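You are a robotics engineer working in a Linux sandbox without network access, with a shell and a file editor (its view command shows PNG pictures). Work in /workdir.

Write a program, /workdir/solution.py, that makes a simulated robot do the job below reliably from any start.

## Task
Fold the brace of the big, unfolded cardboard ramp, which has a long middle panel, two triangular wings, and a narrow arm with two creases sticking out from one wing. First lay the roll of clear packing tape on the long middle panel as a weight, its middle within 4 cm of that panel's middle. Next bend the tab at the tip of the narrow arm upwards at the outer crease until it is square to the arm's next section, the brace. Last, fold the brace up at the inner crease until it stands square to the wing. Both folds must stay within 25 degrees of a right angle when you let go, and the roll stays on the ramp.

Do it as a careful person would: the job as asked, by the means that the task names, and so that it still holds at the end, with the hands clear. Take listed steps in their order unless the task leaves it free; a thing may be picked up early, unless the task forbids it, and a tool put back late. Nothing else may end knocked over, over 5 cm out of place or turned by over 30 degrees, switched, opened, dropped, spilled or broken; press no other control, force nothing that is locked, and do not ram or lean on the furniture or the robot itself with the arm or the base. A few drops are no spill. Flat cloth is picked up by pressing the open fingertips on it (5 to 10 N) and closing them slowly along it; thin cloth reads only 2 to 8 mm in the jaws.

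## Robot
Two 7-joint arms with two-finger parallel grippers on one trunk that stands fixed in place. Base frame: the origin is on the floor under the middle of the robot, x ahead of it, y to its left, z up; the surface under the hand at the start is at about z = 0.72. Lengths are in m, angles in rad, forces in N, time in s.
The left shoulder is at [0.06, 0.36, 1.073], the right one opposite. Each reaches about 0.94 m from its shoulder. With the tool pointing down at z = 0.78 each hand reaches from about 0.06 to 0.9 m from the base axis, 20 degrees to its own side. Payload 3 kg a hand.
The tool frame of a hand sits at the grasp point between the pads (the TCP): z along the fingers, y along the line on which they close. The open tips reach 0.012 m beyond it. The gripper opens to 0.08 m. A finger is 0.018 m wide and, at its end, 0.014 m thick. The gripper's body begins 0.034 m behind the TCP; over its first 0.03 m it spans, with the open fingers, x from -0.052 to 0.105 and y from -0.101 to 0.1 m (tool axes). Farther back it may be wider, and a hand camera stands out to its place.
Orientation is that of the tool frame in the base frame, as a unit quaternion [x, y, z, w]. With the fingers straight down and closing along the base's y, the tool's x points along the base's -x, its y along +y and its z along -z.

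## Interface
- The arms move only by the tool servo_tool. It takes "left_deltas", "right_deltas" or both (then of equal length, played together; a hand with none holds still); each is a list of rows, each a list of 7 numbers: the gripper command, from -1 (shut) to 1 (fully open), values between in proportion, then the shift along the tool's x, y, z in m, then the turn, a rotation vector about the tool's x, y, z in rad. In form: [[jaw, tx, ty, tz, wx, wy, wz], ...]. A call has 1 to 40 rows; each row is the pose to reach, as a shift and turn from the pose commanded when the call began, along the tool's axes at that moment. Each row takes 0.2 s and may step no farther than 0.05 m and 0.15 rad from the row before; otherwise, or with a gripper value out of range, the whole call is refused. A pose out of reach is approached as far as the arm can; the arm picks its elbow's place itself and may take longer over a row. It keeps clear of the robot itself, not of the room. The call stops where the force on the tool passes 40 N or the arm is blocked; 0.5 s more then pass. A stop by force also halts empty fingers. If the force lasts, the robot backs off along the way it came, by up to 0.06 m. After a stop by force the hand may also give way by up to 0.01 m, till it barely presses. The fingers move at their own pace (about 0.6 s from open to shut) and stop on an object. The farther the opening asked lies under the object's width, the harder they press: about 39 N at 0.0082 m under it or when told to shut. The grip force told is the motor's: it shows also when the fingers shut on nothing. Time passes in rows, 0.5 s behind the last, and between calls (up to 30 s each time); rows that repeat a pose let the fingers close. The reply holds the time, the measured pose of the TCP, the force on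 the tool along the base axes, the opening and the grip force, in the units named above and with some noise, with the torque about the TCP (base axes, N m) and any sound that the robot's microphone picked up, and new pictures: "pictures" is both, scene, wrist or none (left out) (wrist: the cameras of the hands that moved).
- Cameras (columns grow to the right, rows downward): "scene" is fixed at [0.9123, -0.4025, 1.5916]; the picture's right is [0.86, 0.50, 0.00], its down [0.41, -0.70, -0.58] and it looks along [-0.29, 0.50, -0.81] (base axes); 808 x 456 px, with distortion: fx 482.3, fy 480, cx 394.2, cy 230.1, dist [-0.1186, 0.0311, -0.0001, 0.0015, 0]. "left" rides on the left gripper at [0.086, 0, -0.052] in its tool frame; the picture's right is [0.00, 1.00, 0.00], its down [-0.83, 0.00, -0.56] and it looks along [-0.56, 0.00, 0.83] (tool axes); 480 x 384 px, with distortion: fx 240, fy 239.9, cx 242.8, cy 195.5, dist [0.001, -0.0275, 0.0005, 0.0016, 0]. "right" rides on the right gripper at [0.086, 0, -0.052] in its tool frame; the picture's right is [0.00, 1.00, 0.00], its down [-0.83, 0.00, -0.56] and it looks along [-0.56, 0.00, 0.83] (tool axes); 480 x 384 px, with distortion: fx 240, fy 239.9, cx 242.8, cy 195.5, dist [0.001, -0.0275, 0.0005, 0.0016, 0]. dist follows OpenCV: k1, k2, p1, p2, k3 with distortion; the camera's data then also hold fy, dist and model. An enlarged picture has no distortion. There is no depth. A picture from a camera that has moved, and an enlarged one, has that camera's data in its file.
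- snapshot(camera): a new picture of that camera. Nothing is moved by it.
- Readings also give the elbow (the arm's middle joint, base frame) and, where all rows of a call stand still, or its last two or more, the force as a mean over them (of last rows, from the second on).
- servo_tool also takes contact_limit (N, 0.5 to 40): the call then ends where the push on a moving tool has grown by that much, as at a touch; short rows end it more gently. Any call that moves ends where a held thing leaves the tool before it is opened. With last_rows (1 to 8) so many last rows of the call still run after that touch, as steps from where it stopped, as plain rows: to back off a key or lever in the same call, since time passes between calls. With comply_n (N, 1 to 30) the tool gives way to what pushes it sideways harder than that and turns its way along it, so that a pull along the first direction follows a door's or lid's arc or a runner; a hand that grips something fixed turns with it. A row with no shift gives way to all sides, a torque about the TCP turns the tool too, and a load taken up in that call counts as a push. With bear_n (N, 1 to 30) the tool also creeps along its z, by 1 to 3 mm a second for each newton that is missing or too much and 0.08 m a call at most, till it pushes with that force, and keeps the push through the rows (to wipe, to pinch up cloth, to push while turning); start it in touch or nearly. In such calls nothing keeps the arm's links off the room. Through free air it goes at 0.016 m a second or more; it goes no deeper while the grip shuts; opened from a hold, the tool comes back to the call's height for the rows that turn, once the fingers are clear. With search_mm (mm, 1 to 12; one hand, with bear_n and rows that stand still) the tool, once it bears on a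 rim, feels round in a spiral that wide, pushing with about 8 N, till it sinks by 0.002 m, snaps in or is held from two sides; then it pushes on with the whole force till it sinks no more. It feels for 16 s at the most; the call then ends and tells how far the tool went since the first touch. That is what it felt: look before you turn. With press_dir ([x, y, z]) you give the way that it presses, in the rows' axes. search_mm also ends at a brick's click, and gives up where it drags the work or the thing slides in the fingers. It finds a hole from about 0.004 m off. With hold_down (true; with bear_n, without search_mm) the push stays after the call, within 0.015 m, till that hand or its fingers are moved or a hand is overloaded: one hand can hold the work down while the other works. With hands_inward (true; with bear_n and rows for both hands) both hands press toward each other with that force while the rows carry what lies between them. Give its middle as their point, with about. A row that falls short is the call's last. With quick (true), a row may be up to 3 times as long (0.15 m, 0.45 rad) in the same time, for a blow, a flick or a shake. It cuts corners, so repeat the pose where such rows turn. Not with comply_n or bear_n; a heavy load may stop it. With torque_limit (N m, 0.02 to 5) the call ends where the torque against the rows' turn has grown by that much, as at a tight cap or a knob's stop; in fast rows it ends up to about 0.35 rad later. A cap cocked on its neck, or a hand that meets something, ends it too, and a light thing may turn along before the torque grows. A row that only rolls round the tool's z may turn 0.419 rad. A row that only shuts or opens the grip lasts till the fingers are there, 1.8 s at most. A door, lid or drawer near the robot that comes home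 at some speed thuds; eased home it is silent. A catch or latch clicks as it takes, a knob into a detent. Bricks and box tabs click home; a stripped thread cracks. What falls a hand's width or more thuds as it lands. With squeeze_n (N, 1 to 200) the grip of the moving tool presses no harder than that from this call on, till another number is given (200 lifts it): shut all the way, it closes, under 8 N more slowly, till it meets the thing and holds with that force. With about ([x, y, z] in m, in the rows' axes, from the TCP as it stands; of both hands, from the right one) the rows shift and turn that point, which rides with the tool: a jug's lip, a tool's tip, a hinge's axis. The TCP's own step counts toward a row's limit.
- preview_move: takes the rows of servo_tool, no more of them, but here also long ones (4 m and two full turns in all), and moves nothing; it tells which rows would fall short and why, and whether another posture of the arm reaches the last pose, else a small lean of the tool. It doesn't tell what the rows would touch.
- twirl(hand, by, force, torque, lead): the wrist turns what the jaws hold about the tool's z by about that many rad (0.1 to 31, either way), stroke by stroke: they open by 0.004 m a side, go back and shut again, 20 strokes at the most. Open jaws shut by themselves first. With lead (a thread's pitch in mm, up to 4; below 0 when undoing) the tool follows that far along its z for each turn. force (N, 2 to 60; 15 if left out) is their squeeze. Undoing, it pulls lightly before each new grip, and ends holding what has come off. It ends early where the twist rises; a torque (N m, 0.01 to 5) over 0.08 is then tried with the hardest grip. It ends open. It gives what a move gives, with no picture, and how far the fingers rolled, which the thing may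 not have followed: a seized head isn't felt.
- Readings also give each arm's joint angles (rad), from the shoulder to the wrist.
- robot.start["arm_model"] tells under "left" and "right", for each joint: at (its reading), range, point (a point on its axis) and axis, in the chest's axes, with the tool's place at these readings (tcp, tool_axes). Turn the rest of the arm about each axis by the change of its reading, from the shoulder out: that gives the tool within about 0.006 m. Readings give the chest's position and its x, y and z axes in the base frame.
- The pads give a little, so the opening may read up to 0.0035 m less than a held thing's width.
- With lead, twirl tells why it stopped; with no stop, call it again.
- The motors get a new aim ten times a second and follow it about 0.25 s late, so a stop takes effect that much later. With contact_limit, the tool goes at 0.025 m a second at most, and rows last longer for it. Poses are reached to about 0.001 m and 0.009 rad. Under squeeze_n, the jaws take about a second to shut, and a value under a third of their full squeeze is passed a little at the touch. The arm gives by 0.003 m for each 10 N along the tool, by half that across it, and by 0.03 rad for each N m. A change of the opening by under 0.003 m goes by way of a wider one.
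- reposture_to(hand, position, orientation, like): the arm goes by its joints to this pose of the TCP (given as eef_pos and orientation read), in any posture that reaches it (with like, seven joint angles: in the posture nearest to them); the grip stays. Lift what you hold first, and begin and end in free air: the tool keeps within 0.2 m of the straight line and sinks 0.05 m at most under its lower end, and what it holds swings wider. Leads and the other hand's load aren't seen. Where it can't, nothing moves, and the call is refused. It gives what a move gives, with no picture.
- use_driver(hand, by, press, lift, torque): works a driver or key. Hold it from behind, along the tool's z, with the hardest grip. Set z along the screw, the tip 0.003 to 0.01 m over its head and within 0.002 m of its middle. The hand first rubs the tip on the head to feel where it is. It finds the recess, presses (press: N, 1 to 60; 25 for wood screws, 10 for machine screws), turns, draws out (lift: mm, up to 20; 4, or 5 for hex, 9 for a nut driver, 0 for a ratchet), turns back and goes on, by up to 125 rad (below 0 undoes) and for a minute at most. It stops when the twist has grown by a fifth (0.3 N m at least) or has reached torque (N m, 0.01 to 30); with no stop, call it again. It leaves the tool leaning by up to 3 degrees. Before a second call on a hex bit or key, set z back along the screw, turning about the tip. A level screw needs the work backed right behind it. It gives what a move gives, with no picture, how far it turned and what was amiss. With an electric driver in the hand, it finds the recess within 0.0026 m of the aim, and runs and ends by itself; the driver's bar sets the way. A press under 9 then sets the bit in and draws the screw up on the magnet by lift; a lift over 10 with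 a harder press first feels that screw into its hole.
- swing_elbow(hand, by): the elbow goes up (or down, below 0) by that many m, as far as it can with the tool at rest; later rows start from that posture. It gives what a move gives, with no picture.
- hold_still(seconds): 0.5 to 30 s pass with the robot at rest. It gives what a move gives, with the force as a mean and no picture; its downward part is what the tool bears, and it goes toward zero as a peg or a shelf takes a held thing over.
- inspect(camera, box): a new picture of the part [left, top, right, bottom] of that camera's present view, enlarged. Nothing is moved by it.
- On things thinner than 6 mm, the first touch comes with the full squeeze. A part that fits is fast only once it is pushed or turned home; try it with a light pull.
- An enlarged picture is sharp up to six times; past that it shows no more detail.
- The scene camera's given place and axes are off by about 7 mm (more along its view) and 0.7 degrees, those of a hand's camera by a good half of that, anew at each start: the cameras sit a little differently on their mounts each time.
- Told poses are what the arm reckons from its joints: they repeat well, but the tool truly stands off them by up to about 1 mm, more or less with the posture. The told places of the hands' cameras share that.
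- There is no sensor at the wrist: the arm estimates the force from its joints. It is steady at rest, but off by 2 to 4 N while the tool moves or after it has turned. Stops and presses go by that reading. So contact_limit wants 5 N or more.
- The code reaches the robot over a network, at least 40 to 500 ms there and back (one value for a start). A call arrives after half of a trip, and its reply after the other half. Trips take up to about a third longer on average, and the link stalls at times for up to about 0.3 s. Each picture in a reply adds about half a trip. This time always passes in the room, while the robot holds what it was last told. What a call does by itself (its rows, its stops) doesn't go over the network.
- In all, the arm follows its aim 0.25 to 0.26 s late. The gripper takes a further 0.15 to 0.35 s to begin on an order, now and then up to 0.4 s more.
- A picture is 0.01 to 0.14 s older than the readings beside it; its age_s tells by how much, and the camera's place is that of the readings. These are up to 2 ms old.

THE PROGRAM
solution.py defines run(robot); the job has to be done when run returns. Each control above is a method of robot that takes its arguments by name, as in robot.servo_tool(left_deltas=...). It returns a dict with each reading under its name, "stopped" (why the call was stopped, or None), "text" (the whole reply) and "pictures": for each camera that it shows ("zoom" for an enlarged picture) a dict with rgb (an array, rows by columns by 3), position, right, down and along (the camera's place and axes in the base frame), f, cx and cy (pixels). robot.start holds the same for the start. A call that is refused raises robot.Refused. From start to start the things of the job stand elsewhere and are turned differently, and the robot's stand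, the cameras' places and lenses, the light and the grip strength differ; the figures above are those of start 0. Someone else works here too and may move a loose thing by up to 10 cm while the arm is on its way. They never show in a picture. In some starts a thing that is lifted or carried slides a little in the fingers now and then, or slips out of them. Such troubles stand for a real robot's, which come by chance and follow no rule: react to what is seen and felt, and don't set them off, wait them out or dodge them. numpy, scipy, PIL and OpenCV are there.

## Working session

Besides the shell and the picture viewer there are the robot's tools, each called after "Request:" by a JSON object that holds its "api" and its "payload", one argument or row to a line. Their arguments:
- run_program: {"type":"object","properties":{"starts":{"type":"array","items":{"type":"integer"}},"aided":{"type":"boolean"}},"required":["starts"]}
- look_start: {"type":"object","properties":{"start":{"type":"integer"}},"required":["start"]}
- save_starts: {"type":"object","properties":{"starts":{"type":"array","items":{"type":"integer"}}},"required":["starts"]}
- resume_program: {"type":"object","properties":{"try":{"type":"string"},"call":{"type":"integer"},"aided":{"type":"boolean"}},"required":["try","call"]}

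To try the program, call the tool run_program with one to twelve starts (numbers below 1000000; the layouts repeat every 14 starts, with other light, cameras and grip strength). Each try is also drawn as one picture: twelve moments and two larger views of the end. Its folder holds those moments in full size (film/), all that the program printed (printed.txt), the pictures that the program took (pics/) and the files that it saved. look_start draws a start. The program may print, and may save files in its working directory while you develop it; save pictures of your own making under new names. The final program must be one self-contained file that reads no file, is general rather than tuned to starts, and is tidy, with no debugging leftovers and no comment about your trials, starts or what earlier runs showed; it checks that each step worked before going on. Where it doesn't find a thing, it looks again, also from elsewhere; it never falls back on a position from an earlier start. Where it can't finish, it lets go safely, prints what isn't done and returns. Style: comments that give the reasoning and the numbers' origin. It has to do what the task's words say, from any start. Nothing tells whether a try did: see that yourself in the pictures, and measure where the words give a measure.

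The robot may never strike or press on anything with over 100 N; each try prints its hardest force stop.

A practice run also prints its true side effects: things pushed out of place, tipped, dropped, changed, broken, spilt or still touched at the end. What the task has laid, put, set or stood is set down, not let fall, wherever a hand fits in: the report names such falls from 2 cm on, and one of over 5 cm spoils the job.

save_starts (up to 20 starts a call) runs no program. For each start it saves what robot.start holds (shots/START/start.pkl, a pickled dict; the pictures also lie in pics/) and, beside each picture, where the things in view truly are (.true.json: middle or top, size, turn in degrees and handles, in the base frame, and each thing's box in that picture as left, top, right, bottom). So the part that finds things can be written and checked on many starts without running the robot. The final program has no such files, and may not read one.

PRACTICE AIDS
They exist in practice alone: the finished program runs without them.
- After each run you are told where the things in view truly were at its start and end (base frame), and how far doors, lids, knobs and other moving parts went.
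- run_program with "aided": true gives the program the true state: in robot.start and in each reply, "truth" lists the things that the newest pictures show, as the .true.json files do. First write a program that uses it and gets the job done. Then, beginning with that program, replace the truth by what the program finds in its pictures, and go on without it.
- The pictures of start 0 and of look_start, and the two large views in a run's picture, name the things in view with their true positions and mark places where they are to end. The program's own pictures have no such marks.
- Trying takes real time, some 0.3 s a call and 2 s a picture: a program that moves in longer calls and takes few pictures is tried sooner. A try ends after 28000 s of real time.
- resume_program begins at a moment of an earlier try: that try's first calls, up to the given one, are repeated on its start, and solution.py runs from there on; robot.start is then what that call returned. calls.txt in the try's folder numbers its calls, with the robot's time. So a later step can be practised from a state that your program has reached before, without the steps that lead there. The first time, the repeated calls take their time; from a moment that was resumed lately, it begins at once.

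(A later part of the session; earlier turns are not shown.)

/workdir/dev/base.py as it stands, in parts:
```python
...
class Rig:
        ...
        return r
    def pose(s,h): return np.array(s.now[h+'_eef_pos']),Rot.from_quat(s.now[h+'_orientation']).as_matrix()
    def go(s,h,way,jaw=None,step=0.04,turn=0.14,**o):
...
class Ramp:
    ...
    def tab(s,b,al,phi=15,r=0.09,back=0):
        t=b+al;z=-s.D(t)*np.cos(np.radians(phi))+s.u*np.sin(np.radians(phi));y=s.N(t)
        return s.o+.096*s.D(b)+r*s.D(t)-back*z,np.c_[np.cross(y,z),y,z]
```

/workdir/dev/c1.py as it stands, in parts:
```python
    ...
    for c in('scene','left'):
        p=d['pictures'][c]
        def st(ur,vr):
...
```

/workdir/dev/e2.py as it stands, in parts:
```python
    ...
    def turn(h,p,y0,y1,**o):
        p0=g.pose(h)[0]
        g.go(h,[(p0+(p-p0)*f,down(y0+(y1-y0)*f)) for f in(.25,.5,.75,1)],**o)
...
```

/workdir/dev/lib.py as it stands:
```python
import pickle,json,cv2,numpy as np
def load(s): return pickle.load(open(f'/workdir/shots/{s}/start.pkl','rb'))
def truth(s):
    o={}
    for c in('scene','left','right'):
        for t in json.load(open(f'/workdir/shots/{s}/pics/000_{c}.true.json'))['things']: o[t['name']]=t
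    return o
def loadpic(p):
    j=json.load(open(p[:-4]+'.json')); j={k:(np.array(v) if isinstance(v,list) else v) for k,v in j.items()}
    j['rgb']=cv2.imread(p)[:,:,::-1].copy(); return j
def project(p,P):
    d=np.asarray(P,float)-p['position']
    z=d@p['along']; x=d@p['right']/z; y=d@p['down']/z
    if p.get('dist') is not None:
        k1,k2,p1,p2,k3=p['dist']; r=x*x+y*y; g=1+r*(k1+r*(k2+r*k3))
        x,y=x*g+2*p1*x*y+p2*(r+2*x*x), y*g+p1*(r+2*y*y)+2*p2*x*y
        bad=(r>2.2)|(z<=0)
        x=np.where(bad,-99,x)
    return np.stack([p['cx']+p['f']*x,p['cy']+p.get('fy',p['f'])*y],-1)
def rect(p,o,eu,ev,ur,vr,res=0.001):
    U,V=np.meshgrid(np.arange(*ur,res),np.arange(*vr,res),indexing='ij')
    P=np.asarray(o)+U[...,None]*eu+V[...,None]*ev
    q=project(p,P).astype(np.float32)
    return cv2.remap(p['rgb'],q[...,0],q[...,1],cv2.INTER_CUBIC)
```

View /workdir/dev/o.png

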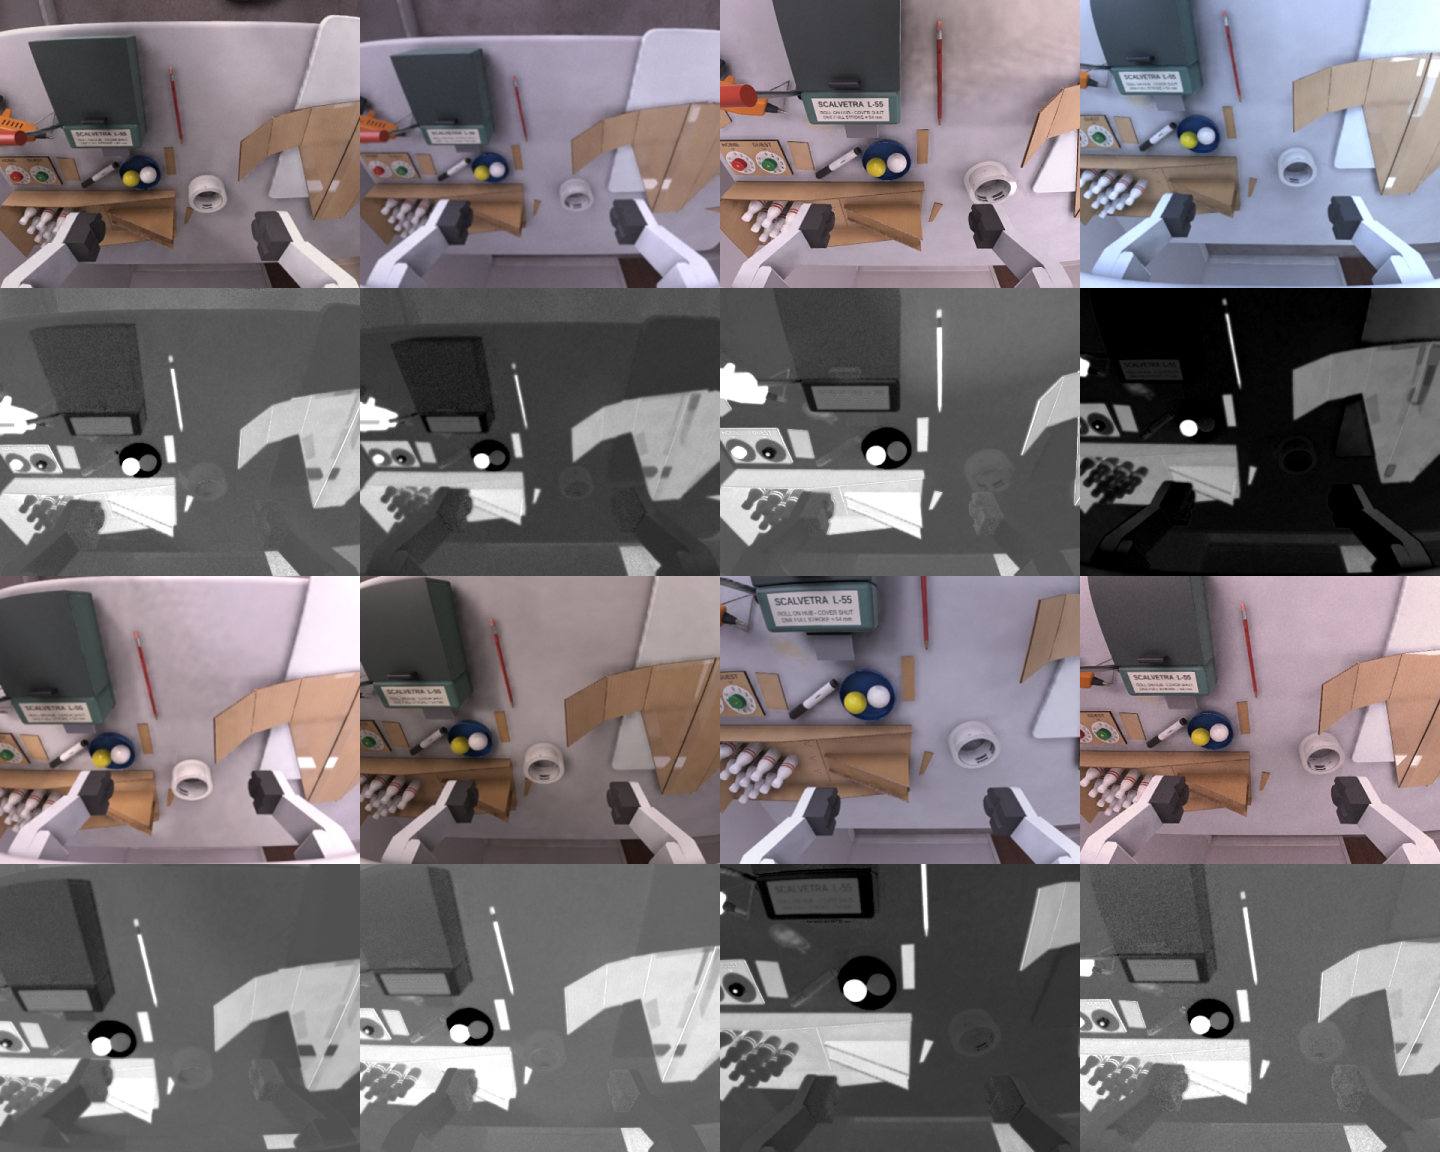

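```bash
cd /workdir/dev; cat > p1_head.py <<'E'
"""Weigh the cardboard ramp down with the tape roll, then fold its tab and its brace square.

The ramp is a chain of hinged plates: middle panel - wing - brace - tab. It lies loose and slides
under a very light push, so the folds are not pushed. A hand pinches the tip of the tab and carries
it round the crease that is to bend, which turns that crease and leaves the others alone. Every
step is measured with a hand camera before and after, and done again if it is off.

Lengths are in m; angles are in degrees, except those of the joints.
"""
from dataclasses import dataclass, replace

import cv2
import numpy as np
from scipy.optimize import least_squares
from scipy.spatial.transform import Rotation

UP = np.array([0.0, 0.0, 1.0])
TABLE_Z = 0.72                    # from the robot's description
RAMP_Z = TABLE_Z + 0.018          # on a 12 mm cutting board, two layers of 3 mm card

# The ramp's shape, measured on pictures of it. Its own axes start at the middle of the long panel:
# u runs along that panel towards the wings' points, v across it, away from the narrow arm.
FLAT_PLATES = (                   # (top below RAMP_Z, corners as (u, v))
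    (0.000, [(-0.211, -0.051), (0.211, -0.051), (0.211, 0.051), (-0.198, 0.055)]),   # middle panel
    (0.003, [(-0.195, 0.051), (0.215, 0.051), (-0.148, 0.200)]),                     # plain wing
    (0.003, [(-0.205, -0.051), (-0.205, -0.203), (0.211, -0.051)]),                  # wing with the arm
    (0.000, [(-0.210, -0.051), (-0.210, -0.170), (-0.110, -0.170), (-0.110, -0.051)]),  # the arm's root
)
ARM_U, ARM_HALF_WIDTH = -0.161, 0.049
INNER_CREASE_V = -0.170
BRACE_LENGTH, TAB_LENGTH = 0.096, 0.107

# A standard roll of 48 mm packing tape on a 3 inch core.
ROLL_HEIGHT, ROLL_INNER, ROLL_OUTER = 0.048, 0.038, 0.0525
ROLL_WALL = (ROLL_INNER + ROLL_OUTER) / 2
ROLL_RIM = 0.040                  # where the core's dark edge meets the bright tape


class Unfinished(Exception):
    """The job cannot go on; the message says why."""


def heading(angle):
    """Level unit vector at this angle from the base's x."""
    return np.array([np.cos(np.radians(angle)), np.sin(np.radians(angle)), 0.0])


def bearing(vector):
    return np.degrees(np.arctan2(vector[1], vector[0]))


def wrapped(angle):
    return (angle + 180.0) % 360.0 - 180.0


@dataclass(frozen=True)
class Ramp:
    """Where the ramp lies and how far its two creases are bent (0 is flat)."""
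    x: float
    y: float
    yaw: float
    brace: float = 0.0
    tab: float = 0.0

    @property
    def u(self):
        return heading(self.yaw)

    @property
    def v(self):
        return heading(self.yaw + 90)

    def at(self, u, v, z=RAMP_Z):
        return np.array([self.x, self.y, z]) + u * self.u + v * self.v

    def local(self, point):
        offset = point - self.at(0, 0)
        return offset @ self.u, offset @ self.v

    def outward(self, slope):
        """Direction along a section of the arm that has risen by this angle."""
        return -self.v * np.cos(np.radians(slope)) + UP * np.sin(np.radians(slope))

    def arm_line(self):
        """The middles of the inner crease, of the outer crease and of the tab's tip."""
        inner = self.at(ARM_U, INNER_CREASE_V)
        outer = inner + BRACE_LENGTH * self.outward(self.brace)
        return inner, outer, outer + TAB_LENGTH * self.outward(self.brace + self.tab)

    def flat_plates(self):
        return [np.array([self.at(u, v, RAMP_Z - drop) for u, v in corners])
                for drop, corners in FLAT_PLATES]

    def arm_plates(self):
        inner, outer, tip = self.arm_line()
        side = ARM_HALF_WIDTH * self.u
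        return [np.array([a - side, b - side, b + side, a + side])
                for a, b in ((inner, outer), (outer, tip))]

    def plates(self):
        return self.flat_plates() + self.arm_plates()

E
cat > p2_vis.py <<'E'

# ---------------------------------------------------------------------------------------- seeing

class View:
    """One picture, freed of lens distortion, and the maps that the finders read from it."""

    def __init__(self, reply, camera):
        picture = reply["pictures"][camera]
        self.position = np.array(picture["position"])
        self.axes = np.array([picture["right"], picture["down"], picture["along"]])
        self.focal = np.array([picture["f"], picture.get("fy", picture["f"])])
        self.centre = np.array([picture["cx"], picture["cy"]])
        lens = np.array([[self.focal[0], 0, self.centre[0]], [0, self.focal[1], self.centre[1]], [0, 0, 1]])
        distortion = np.array(picture.get("dist", np.zeros(5)), float)
        rgb = cv2.undistort(picture["rgb"].astype(np.float32), lens, distortion)
        self.shape = rgb.shape[:2]
        self.usable = (cv2.undistort(np.ones(self.shape, np.float32), lens, distortion) > 0.99).astype(np.float32)
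        if camera != "scene":
            self.usable *= 1 - self.silhouette(finger_hulls(reply, camera))
        # Brightness as a logarithm, so that an edge is as strong in shade as in sun.
        self.light = cv2.GaussianBlur(np.log(rgb.mean(axis=2) + 10), (0, 0), 0.7)
        # Red over blue tells card from the grey table and the white board in any light: card lies
        # 0.14 or more above them. They also give the camera's colour cast, as the picture's low end.
        rgb = cv2.GaussianBlur(rgb, (0, 0), 0.8)
        warmth = (rgb[..., 0] - rgb[..., 2]) / (rgb[..., 0] + rgb[..., 2] + 10)
        neutral = np.percentile(warmth[self.usable > 0], 20)
        self.card = np.clip((warmth - neutral - 0.04) / 0.14, 0, 1).astype(np.float32)

    def project(self, points):
        ray = (np.asarray(points) - self.position) @ self.axes.T
        return self.centre + self.focal * ray[..., :2] / np.maximum(ray[..., 2:], 0.005)

    def silhouette(self, convex_shapes):
        mask = np.zeros(self.shape, np.uint8)
        for shape in convex_shapes:
            corners = np.round(np.clip(self.project(shape), -4000, 4000) * 8).astype(np.int32)
            cv2.fillConvexPoly(mask, cv2.convexHull(corners), 1, shift=3)
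        return mask.astype(np.float32)


def read(image, pixels):
    """The image's values at a two-dimensional array of pixels; 0 outside it."""
    return cv2.remap(image, pixels.astype(np.float32), None, cv2.INTER_LINEAR)


def tool_pose(reply, hand):
    return np.array(reply[hand + "_eef_pos"]), Rotation.from_quat(reply[hand + "_orientation"]).as_matrix()


def finger_hulls(reply, hand):
    """The hand's own fingers, which hide part of its picture: 18 x 14 mm at the tip and flaring out
    towards the gripper's body, with 5 mm all round for the error of the camera's mount."""
    position, axes = tool_pose(reply, hand)
    gap = reply[hand + "_width"] / 2
    sections = ((0.017, 0.019), (-0.015, 0.030), (-0.040, 0.040))      # (z, outer face from the pad)
    return [position + np.array([(x, side * (gap + y), z) for z, outer in sections
                                 for x in (-0.014, 0.014) for y in (-0.005, outer)]) @ axes.T
            for side in (-1, 1)]


def level_grid(low, high, cell, z):
    """Points of a level map, rows along x and columns along y."""
    x, y = np.meshgrid(np.arange(low[0], high[0], cell), np.arange(low[1], high[1], cell), indexing="ij")
    return np.dstack([x, y, np.full_like(x, z)])


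WORKSPACE = (0.25, -0.75), (1.25, 0.75)        # all of the table that the arms can reach, and some more


def edge_search(view, image, pixels, normals, span):
    """Looks up to span px along each normal for the steepest fall of the image. Gives how far off
    it lies, the fall over 3 px there, and whether the place is in view at all."""
    steps = np.arange(-span - 1.5, span + 1.75, 0.5)
    lines = pixels[:, None] + normals[:, None] * steps[:, None]
    values, usable = read(image, lines), read(view.usable, lines) > 0.99
    fall = (values[:, :-6] - values[:, 6:]) * (usable[:, :-6] & usable[:, 6:])
    steps = steps[3:-3]
    best = np.argmax(fall * (1 - 0.3 * np.abs(steps) / span), axis=1)      # of equals, the nearer one
    near = np.maximum(fall, 0) ** 2 * (np.abs(steps - steps[best, None]) <= 1.5)
    offset = (near * steps).sum(axis=1) / (near.sum(axis=1) + 1e-9)
    middle = len(steps) // 2 + 3
    return offset, fall[np.arange(len(best)), best], usable[:, middle - 3] & usable[:, middle + 3]


def find_ramp(views):
    """Slides the ramp's flat outline over a map of card colour, at every turn. Good to a centimetre
    or two. The narrow arm is left out, since its bend is not known yet."""
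    cell, half = 0.008, 38
    grid = level_grid(*WORKSPACE, cell, RAMP_Z)
    pixels = [view.project(grid) for view in views]
    seen = sum(read(view.usable, at) for view, at in zip(views, pixels))
    card = sum(read((2 * view.card - 1) * view.usable, at) for view, at in zip(views, pixels))
    card = np.pad(card / np.maximum(seen, 1), half)
    best_score, best = 0.0, None
    for yaw in range(-180, 180, 3):
        inside = np.zeros((2 * half + 1, 2 * half + 1), np.uint8)
        for plate in Ramp(0, 0, yaw).flat_plates():
            cv2.fillConvexPoly(inside, np.round((plate[:, 1::-1] / cell + half) * 8).astype(np.int32), 1, shift=3)
        around = cv2.dilate(inside, np.ones((9, 9), np.uint8)) - inside
        template = (inside / inside.sum() - around / around.sum()).astype(np.float32) / 2
        _, score, _, (column, row) = cv2.minMaxLoc(cv2.matchTemplate(card, template, cv2.TM_CCORR))
        if score > best_score:
            best_score, best = score, Ramp(*grid[row, column, :2], yaw)
    DEBUG['ramp']=best_score
    return best if best_score > 0.55 else None        # 1 is a perfect match


def guess_folds(view, ramp):
    """Tries all pairs of fold angles for the one whose raised plates best cover the card that is
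    seen beyond the flat part's outline."""
    evidence = (2 * view.card - 1) * view.usable * (1 - view.silhouette(ramp.flat_plates()))
    return max((replace(ramp, brace=brace, tab=tab) for brace in range(0, 126, 5) for tab in range(0, 136, 5)),
               key=lambda trial: np.vdot(view.silhouette(trial.arm_plates()), evidence))


def rim_points(plates, per_edge=16):
    """Points spread along all the plates' edges, plate by plate."""
    share = (np.arange(per_edge)[:, None] + 0.5) / per_edge
    return np.concatenate([a + share * (b - a) for plate in plates for a, b in zip(plate, np.roll(plate, -1, 0))])


def match_outline(view, ramp, span, per_edge=16):
    """Pairs the points of the model's outline with card edges in the picture."""
    plates = ramp.plates()
    pixels = view.project(rim_points(plates, per_edge))
    normals = []
    for plate in plates:
        corners = view.project(plate)
        for a, b in zip(corners, np.roll(corners, -1, 0)):
            normal = np.array([b[1] - a[1], a[0] - b[0]]) / (np.linalg.norm(b - a) + 1e-9)
            normals += [normal if normal @ (a - corners.mean(axis=0)) > 0 else -normal] * per_edge
    normals = np.array(normals)
    offset, fall, in_view = edge_search(view, view.card, pixels, normals, span)
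    # An edge that has more of the ramp behind it shows no change of colour.
    behind = read(view.silhouette(plates), pixels[:, None] + normals[:, None] * np.array([[2.5], [5.0]]))
    on_outline = in_view & (behind.max(axis=1) < 0.5)
    return pixels + offset[:, None] * normals, normals, on_outline, on_outline & (fall > 0.25), offset


def outline_agreement(view, ramp, within=3.0):
    """Shares of the flat part's outline and of the arm's outline that the picture confirms."""
    _, _, on_outline, found, offset = match_outline(view, ramp, within + 2)
    confirmed = found & (np.abs(offset) < within)
    arm = np.arange(len(found)) >= len(rim_points(ramp.flat_plates()))
    return [confirmed[part].sum() / max(on_outline[part].sum(), 24) for part in (~arm, arm)]


def fit_ramp(view, ramp, spans=(14, 10, 6, 4, 4), folds=True):
    """Draws the model's outline onto the card's edges, searching less widely each round."""
    for span in spans:
        targets, normals, _, found, _ = match_outline(view, ramp, span)
        if not folds:
            found[len(rim_points(ramp.flat_plates())):] = False
        start = np.array([ramp.x, ramp.y, ramp.yaw, ramp.brace, ramp.tab])
        scale = np.array([0.01, 0.01, 3, 5, 5])       # a step this long costs as much as a 1 px misfit

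        def misfit(step):
            pixels = view.project(rim_points(Ramp(*(start + step * scale)).plates()))
            return np.append(((pixels - targets) * normals).sum(axis=1)[found], step)

        step = least_squares(misfit, np.zeros(5), loss="cauchy", f_scale=span / 4, max_nfev=12).x
        ramp = Ramp(*(start + step * scale))
    return ramp


def measure_ramp(view, guess):
    """The ramp's place and both folds from one picture of its arm, or None if they do not fit it."""
    flat = fit_ramp(view, guess, spans=(24, 14, 8, 4), folds=False)
    ramp = fit_ramp(view, guess_folds(view, flat), spans=(8, 6, 4, 4))
    DEBUG['agree']=outline_agreement(view, ramp)
    return ramp if min(outline_agreement(view, ramp)) > 0.6 else None


CIRCLE = np.array([heading(angle) for angle in range(0, 360, 5)])


def rim_votes(view, grid, cell):
    """For each point of a level map, how well the picture shows the roll's top centred there:
    brightness that rises outward all round the hole (1 at best), plus a little for its outer edge."""
    pixels = view.project(grid)
    usable = cv2.erode((read(view.usable, pixels) > 0.99).astype(np.float32), np.ones((5, 5), np.uint8))
    light = cv2.GaussianBlur(read(view.light, pixels), (0, 0), 0.8)
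    dx, dy = (gradient * usable for gradient in np.gradient(light))
    length = np.hypot(dx, dy) + 0.01                  # keeps the grain of a plain surface from counting
    dx, dy = dx / length, dy / length
    reach = int(ROLL_OUTER / cell) + 3
    x, y = np.mgrid[-reach:reach + 1, -reach:reach + 1] * cell
    radius = np.hypot(x, y) + 1e-9
    x, y = x / radius, y / radius

    def around(ring_radius, terms):
        ring = np.exp(-0.5 * ((radius - ring_radius) / cell) ** 2)
        return sum(cv2.filter2D(image, -1, (weight * ring / ring.sum()).astype(np.float32)) for image, weight in terms)

    hole = around(ROLL_RIM, [(dx, x), (dy, y)])
    outer = around(ROLL_OUTER, [(dx * dx - dy * dy, x * x - y * y), (2 * dx * dy, 2 * x * y)])
    return hole + 0.5 * outer


def find_roll(views, low=WORKSPACE[0], high=WORKSPACE[1], count=3):
    """The likeliest places for the middle of the roll's top, on the table or on the ramp."""
    cell, places = 0.002, []
    for floor in (TABLE_Z, RAMP_Z):
        grid = level_grid(low, high, cell, floor + ROLL_HEIGHT)
        each = [np.maximum(rim_votes(view, grid, cell), 0) ** 2 for view in views]
        # The cameras' mounts are each off by a few mm, so a vote also counts 12 mm around.
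        votes = sum(cv2.dilate(one, np.ones((13, 13), np.uint8)) + 0.2 * one for one in each)
        for _ in range(count):
            _, score, _, (column, row) = cv2.minMaxLoc(votes)
            places.append((score, grid[row, column]))
            cv2.circle(votes, (column, row), int(ROLL_OUTER / cell), 0, -1)
    DEBUG['places']=sorted(places, key=lambda place: -place[0])
    chosen = []
    for score, place in sorted(places, key=lambda place: -place[0]):
        if score > 0.1 and all(np.linalg.norm(place - other) > ROLL_OUTER for other in chosen):
            chosen.append(place)
    return chosen[:count]


def fit_roll(view, top):
    """Refines the middle of the roll's top from the rim of its hole, whose size gives the distance.
    None if the picture does not show such a rim there."""
    for reach in (0.005, 0.004, 0.003, 0.002):
        pixels = view.project(top + ROLL_RIM * CIRCLE)
        tangents = np.roll(pixels, -1, 0) - np.roll(pixels, 1, 0)
        normals = tangents[:, ::-1] * (1, -1) / (np.linalg.norm(tangents, axis=1, keepdims=True) + 1e-9)
        normals *= np.sign(((view.project(top) - pixels) * normals).sum(axis=1, keepdims=True))    # inward
        per_metre = view.focal[0] / np.linalg.norm(top - view.position)
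        offset, fall, in_view = edge_search(view, view.light, pixels, normals, max(2, round(reach * per_metre)))
        found = in_view & (fall > 0.05)
        targets = pixels + offset[:, None] * normals

        def misfit(step, top=top):
            moved = view.project(top + 0.005 * step + ROLL_RIM * CIRCLE)
            return np.append(((moved - targets) * normals).sum(axis=1)[found], 0.5 * step)

        result = least_squares(misfit, np.zeros(3), loss="cauchy", max_nfev=15)
        top = top + 0.005 * result.x
    confirmed = (np.abs(result.fun[:-3]) < max(1.0, 0.001 * per_metre)).sum()
    DEBUG['roll']=(confirmed,in_view.sum())
    return top if confirmed > 0.7 * max(in_view.sum(), len(CIRCLE) / 2) else None

DEBUG={}
E
cat p1_head.py p2_vis.py > vis.py
cat > t1.py <<'E'
from vis import *
from lib import load,truth
import os,time
np.set_printoptions(precision=3,suppress=True,linewidth=200)
for s in sorted(map(int,os.listdir('/workdir/shots'))):
    d=load(s);T=truth(s);t0=time.time()
    V=[View(d,c) for c in('scene','left','right')]
    r=find_ramp(V);t1=time.time();c=T['cardboard ramp']['centre']
    P=find_roll(V);g=np.array(T['packing tape roll']['centre'])+[0,0,.024]
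    far=[sc for sc,p in DEBUG['places'] if np.linalg.norm(p-g)>.05]
    print(s,'ramp %.2f'%DEBUG['ramp'],np.array([r.x-c[0],r.y-c[1],r.yaw-7]) if r else None,'roll',P[0]-g,'%.2f vs %.2f'%(DEBUG['places'][0][0],far[0]),'t %.1f %.1f'%(t1-t0,time.time()-t1))
E
python3 t1.py
```

```text
0 ramp 0.82 [-0.001 -0.002 -1.   ] roll [-0.003  0.002  0.   ] 3.66 vs 0.54 t 0.1 0.4
1 ramp 0.82 [ 0.003  0.004 -1.   ] roll [0.002 0.004 0.   ] 3.62 vs 0.72 t 0.1 0.4
2 ramp 0.78 [ 0.001 -0.002 -1.   ] roll [0.001 0.011 0.   ] 1.54 vs 0.80 t 0.1 0.4
3 ramp 0.79 [ 0.009 -0.002 -1.   ] roll [0.    0.005 0.   ] 2.36 vs 0.74 t 0.1 0.4
4 ramp 0.73 [-0.001 -0.016  2.   ] roll [ 0.006 -0.011  0.   ] 1.75 vs 0.80 t 0.1 0.4
5 ramp 0.81 [ 0.003 -0.008 -1.   ] roll [ 0.001 -0.002  0.   ] 2.83 vs 0.78 t 0.1 0.4
6 ramp 0.77 [ 0.001 -0.01  -1.   ] roll [-0.008 -0.013  0.   ] 1.67 vs 0.89 t 0.1 0.4
7 ramp 0.82 [-0.007 -0.008 -1.   ] roll [-0.012  0.003  0.   ] 3.42 vs 0.79 t 0.1 0.3
8 ramp 0.78 [ 0.007 -0.016 -1.   ] roll [ 0.008 -0.012  0.   ] 3.27 vs 0.69 t 0.1 0.3
9 ramp 0.82 [-0.005 -0.002 -1.   ] roll [-0.001 -0.001  0.   ] 3.44 vs 0.91 t 0.1 0.4
10 ramp 0.80 [ 0.003  0.    -1.   ] roll [-0.002  0.008  0.   ] 2.54 vs 0.88 t 0.1 0.3
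11 ramp 0.81 [ 0.001 -0.002 -1.   ] roll [-0.001 -0.003  0.   ] 2.53 vs 0.84 t 0.1 0.4
12 ramp 0.80 [-0.001 -0.002 -1.   ] roll [0.003 0.004 0.   ] 2.52 vs 0.65 t 0.1 0.3
13 ramp 0.84 [-0.005  0.     2.   ] roll [-0.002  0.006  0.   ] 2.55 vs 0.88 t 0.1 0.3
100 ramp 0.81 [ 0.001 -0.01  -1.   ] roll [-0.003 -0.003  0.   ] 3.25 vs 0.82 t 0.1 0.4
101 ramp 0.82 [ 0.001  0.006 -1.   ] roll [-0.002  0.007  0.   ] 2.07 vs 0.77 t 0.1 0.4
102 ramp 0.78 [ 0.007  0.    -1.   ] roll [ 0.004 -0.003  0.   ] 1.91 vs 0.75 t 0.1 0.3
103 ramp 0.78 [ 0.003  0.008 -1.   ] roll [0.001 0.008 0.   ] 2.97 vs 0.78 t 0.1 0.4
104 ramp 0.82 [-0.007 -0.01  -1.   ] roll [-0.014 -0.005  0.   ] 2.52 vs 0.84 t 0.1 0.4
105 ramp 0.82 [ 0.001 -0.008 -1.   ] roll [-0.006 -0.007  0.   ] 2.41 vs 0.74 t 0.1 0.4
106 ramp 0.80 [-0.009  0.    -1.   ] roll [-0.012 -0.002  0.   ] 2.31 vs 0.81 t 0.1 0.4
107 ramp 0.83 [-0.005 -0.01   2.   ] roll [ 0.001 -0.001  0.   ] 3.25 vs 0.82 t 0.1 0.4
108 ramp 0.77 [ 0.003 -0.008 -1.   ] roll [ 0.    -0.004  0.   ] 3.64 vs 0.64 t 0.1 0.4
109 ramp 0.83 [-0.007 -0.002 -1.   ] roll [-0.011  0.001  0.   ] 1.89 vs 0.73 t 0.1 0.4
110 ramp 0.77 [-0.001 -0.01  -1.   ] roll [-0.003 -0.004  0.   ] 3.84 vs 0.78 t 0.1 0.4
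111 ramp 0.81 [-0.005 -0.008 -1.   ] roll [-0.002 -0.002  0.   ] 3.32 vs 0.65 t 0.1 0.4
112 ramp 0.80 [ 0.007 -0.01  -1.   ] roll [-0.003 -0.01   0.   ] 2.27 vs 0.80 t 0.1 0.4
113 ramp 0.80 [-0.005 -0.012 -1.   ] roll [-0.008 -0.004  0.   ] 3.15 vs 0.72 t 0.1 0.4
900014 ramp 0.83 [ 0.003 -0.008 -1.   ] roll [ 0.    -0.002  0.   ] 2.90 vs 0.72 t 0.1 0.4
900015 ramp 0.78 [ 0.009 -0.002  2.   ] roll [0.005 0.005 0.   ] 2.56 vs 0.88 t 0.1 0.4
900016 ramp 0.77 [-0.001 -0.002 -1.   ] roll [0.009 0.    0.   ] 2.35 vs 0.80 t 0.1 0.4
900017 ramp 0.79 [ 0.003 -0.008 -1.   ] roll [ 0.006 -0.004  0.   ] 1.51 vs 0.55 t 0.1 0.4
900018 ramp 0.79 [ 0.007 -0.018 -1.   ] roll [-0.005 -0.014  0.   ] 2.13 vs 0.77 t 0.1 0.4
900019 ramp 0.80 [ 0.003 -0.012 -1.   ] roll [-0.002 -0.008  0.   ] 3.22 vs 0.83 t 0.1 0.4
```

```bash
cd /workdir; ls; ls dev runs; cat dev/p1_head.py
```

```text
dev
pics
runs
shots
solution.py
start0
dev:
base.py
c1.py
e1.py
e2.py
k1.py
k2.py
k3.py
k4.py
kin.py
l.txt
lib.py
mont.py
o.png
p1_head.py
p2_vis.py
r.txt
r1.py
sheet.py
sheet0.png
sheet1.png
sheet2.png
sheet3.png
showlog.py
t1.py
vis.py

runs:
002_start7
003_start7
005_start4
005_start5
"""Weigh the cardboard ramp down with the tape roll, then fold its tab and its brace square.

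The ramp is a chain of hinged plates: middle panel - wing - brace - tab. It lies loose and slides
under a very light push, so the folds are not pushed. A hand pinches the tip of the tab and carries
it round the crease that is to bend, which turns that crease and leaves the others alone. Every
step is measured with a hand camera before and after, and done again if it is off.

Lengths are in m; angles are in degrees, except those of the joints.
"""
from dataclasses import dataclass, replace

import cv2
import numpy as np
from scipy.optimize import least_squares
from scipy.spatial.transform import Rotation

UP = np.array([0.0, 0.0, 1.0])
TABLE_Z = 0.72                    # from the robot's description
RAMP_Z = TABLE_Z + 0.018          # on a 12 mm cutting board, two layers of 3 mm card

# The ramp's shape, measured on pictures of it. Its own axes start at the middle of the long panel:
# u runs along that panel towards the wings' points, v across it, away from the narrow arm.
FLAT_PLATES = (                   # (top below RAMP_Z, corners as (u, v))
    (0.000, [(-0.211, -0.051), (0.211, -0.051), (0.211, 0.051), (-0.198, 0.055)]),   # middle panel
    (0.003, [(-0.195, 0.051), (0.215, 0.051), (-0.148, 0.200)]),                     # plain wing
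    (0.003, [(-0.205, -0.051), (-0.205, -0.203), (0.211, -0.051)]),                  # wing with the arm
    (0.000, [(-0.210, -0.051), (-0.210, -0.170), (-0.110, -0.170), (-0.110, -0.051)]),  # the arm's root
)
ARM_U, ARM_HALF_WIDTH = -0.161, 0.049
INNER_CREASE_V = -0.170
BRACE_LENGTH, TAB_LENGTH = 0.096, 0.107

# A standard roll of 48 mm packing tape on a 3 inch core.
ROLL_HEIGHT, ROLL_INNER, ROLL_OUTER = 0.048, 0.038, 0.0525
ROLL_WALL = (ROLL_INNER + ROLL_OUTER) / 2
ROLL_RIM = 0.040                  # where the core's dark edge meets the bright tape


class Unfinished(Exception):
    """The job cannot go on; the message says why."""


def heading(angle):
    """Level unit vector at this angle from the base's x."""
    return np.array([np.cos(np.radians(angle)), np.sin(np.radians(angle)), 0.0])


def bearing(vector):
    return np.degrees(np.arctan2(vector[1], vector[0]))


def wrapped(angle):
    return (angle + 180.0) % 360.0 - 180.0


@dataclass(frozen=True)
class Ramp:
    """Where the ramp lies and how far its two creases are bent (0 is flat)."""
    x: float
    y: float
    yaw: float
    brace: float = 0.0
    tab: float = 0.0

    @property
    def u(self):
        return heading(self.yaw)

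    @property
    def v(self):
        return heading(self.yaw + 90)

    def at(self, u, v, z=RAMP_Z):
        return np.array([self.x, self.y, z]) + u * self.u + v * self.v

    def local(self, point):
        offset = point - self.at(0, 0)
        return offset @ self.u, offset @ self.v

    def outward(self, slope):
        """Direction along a section of the arm that has risen by this angle."""
        return -self.v * np.cos(np.radians(slope)) + UP * np.sin(np.radians(slope))

    def arm_line(self):
        """The middles of the inner crease, of the outer crease and of the tab's tip."""
        inner = self.at(ARM_U, INNER_CREASE_V)
        outer = inner + BRACE_LENGTH * self.outward(self.brace)
        return inner, outer, outer + TAB_LENGTH * self.outward(self.brace + self.tab)

    def flat_plates(self):
        return [np.array([self.at(u, v, RAMP_Z - drop) for u, v in corners])
                for drop, corners in FLAT_PLATES]

    def arm_plates(self):
        inner, outer, tip = self.arm_line()
        side = ARM_HALF_WIDTH * self.u
        return [np.array([a - side, b - side, b + side, a + side])
                for a, b in ((inner, outer), (outer, tip))]

    def plates(self):
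        return self.flat_plates() + self.arm_plates()
```

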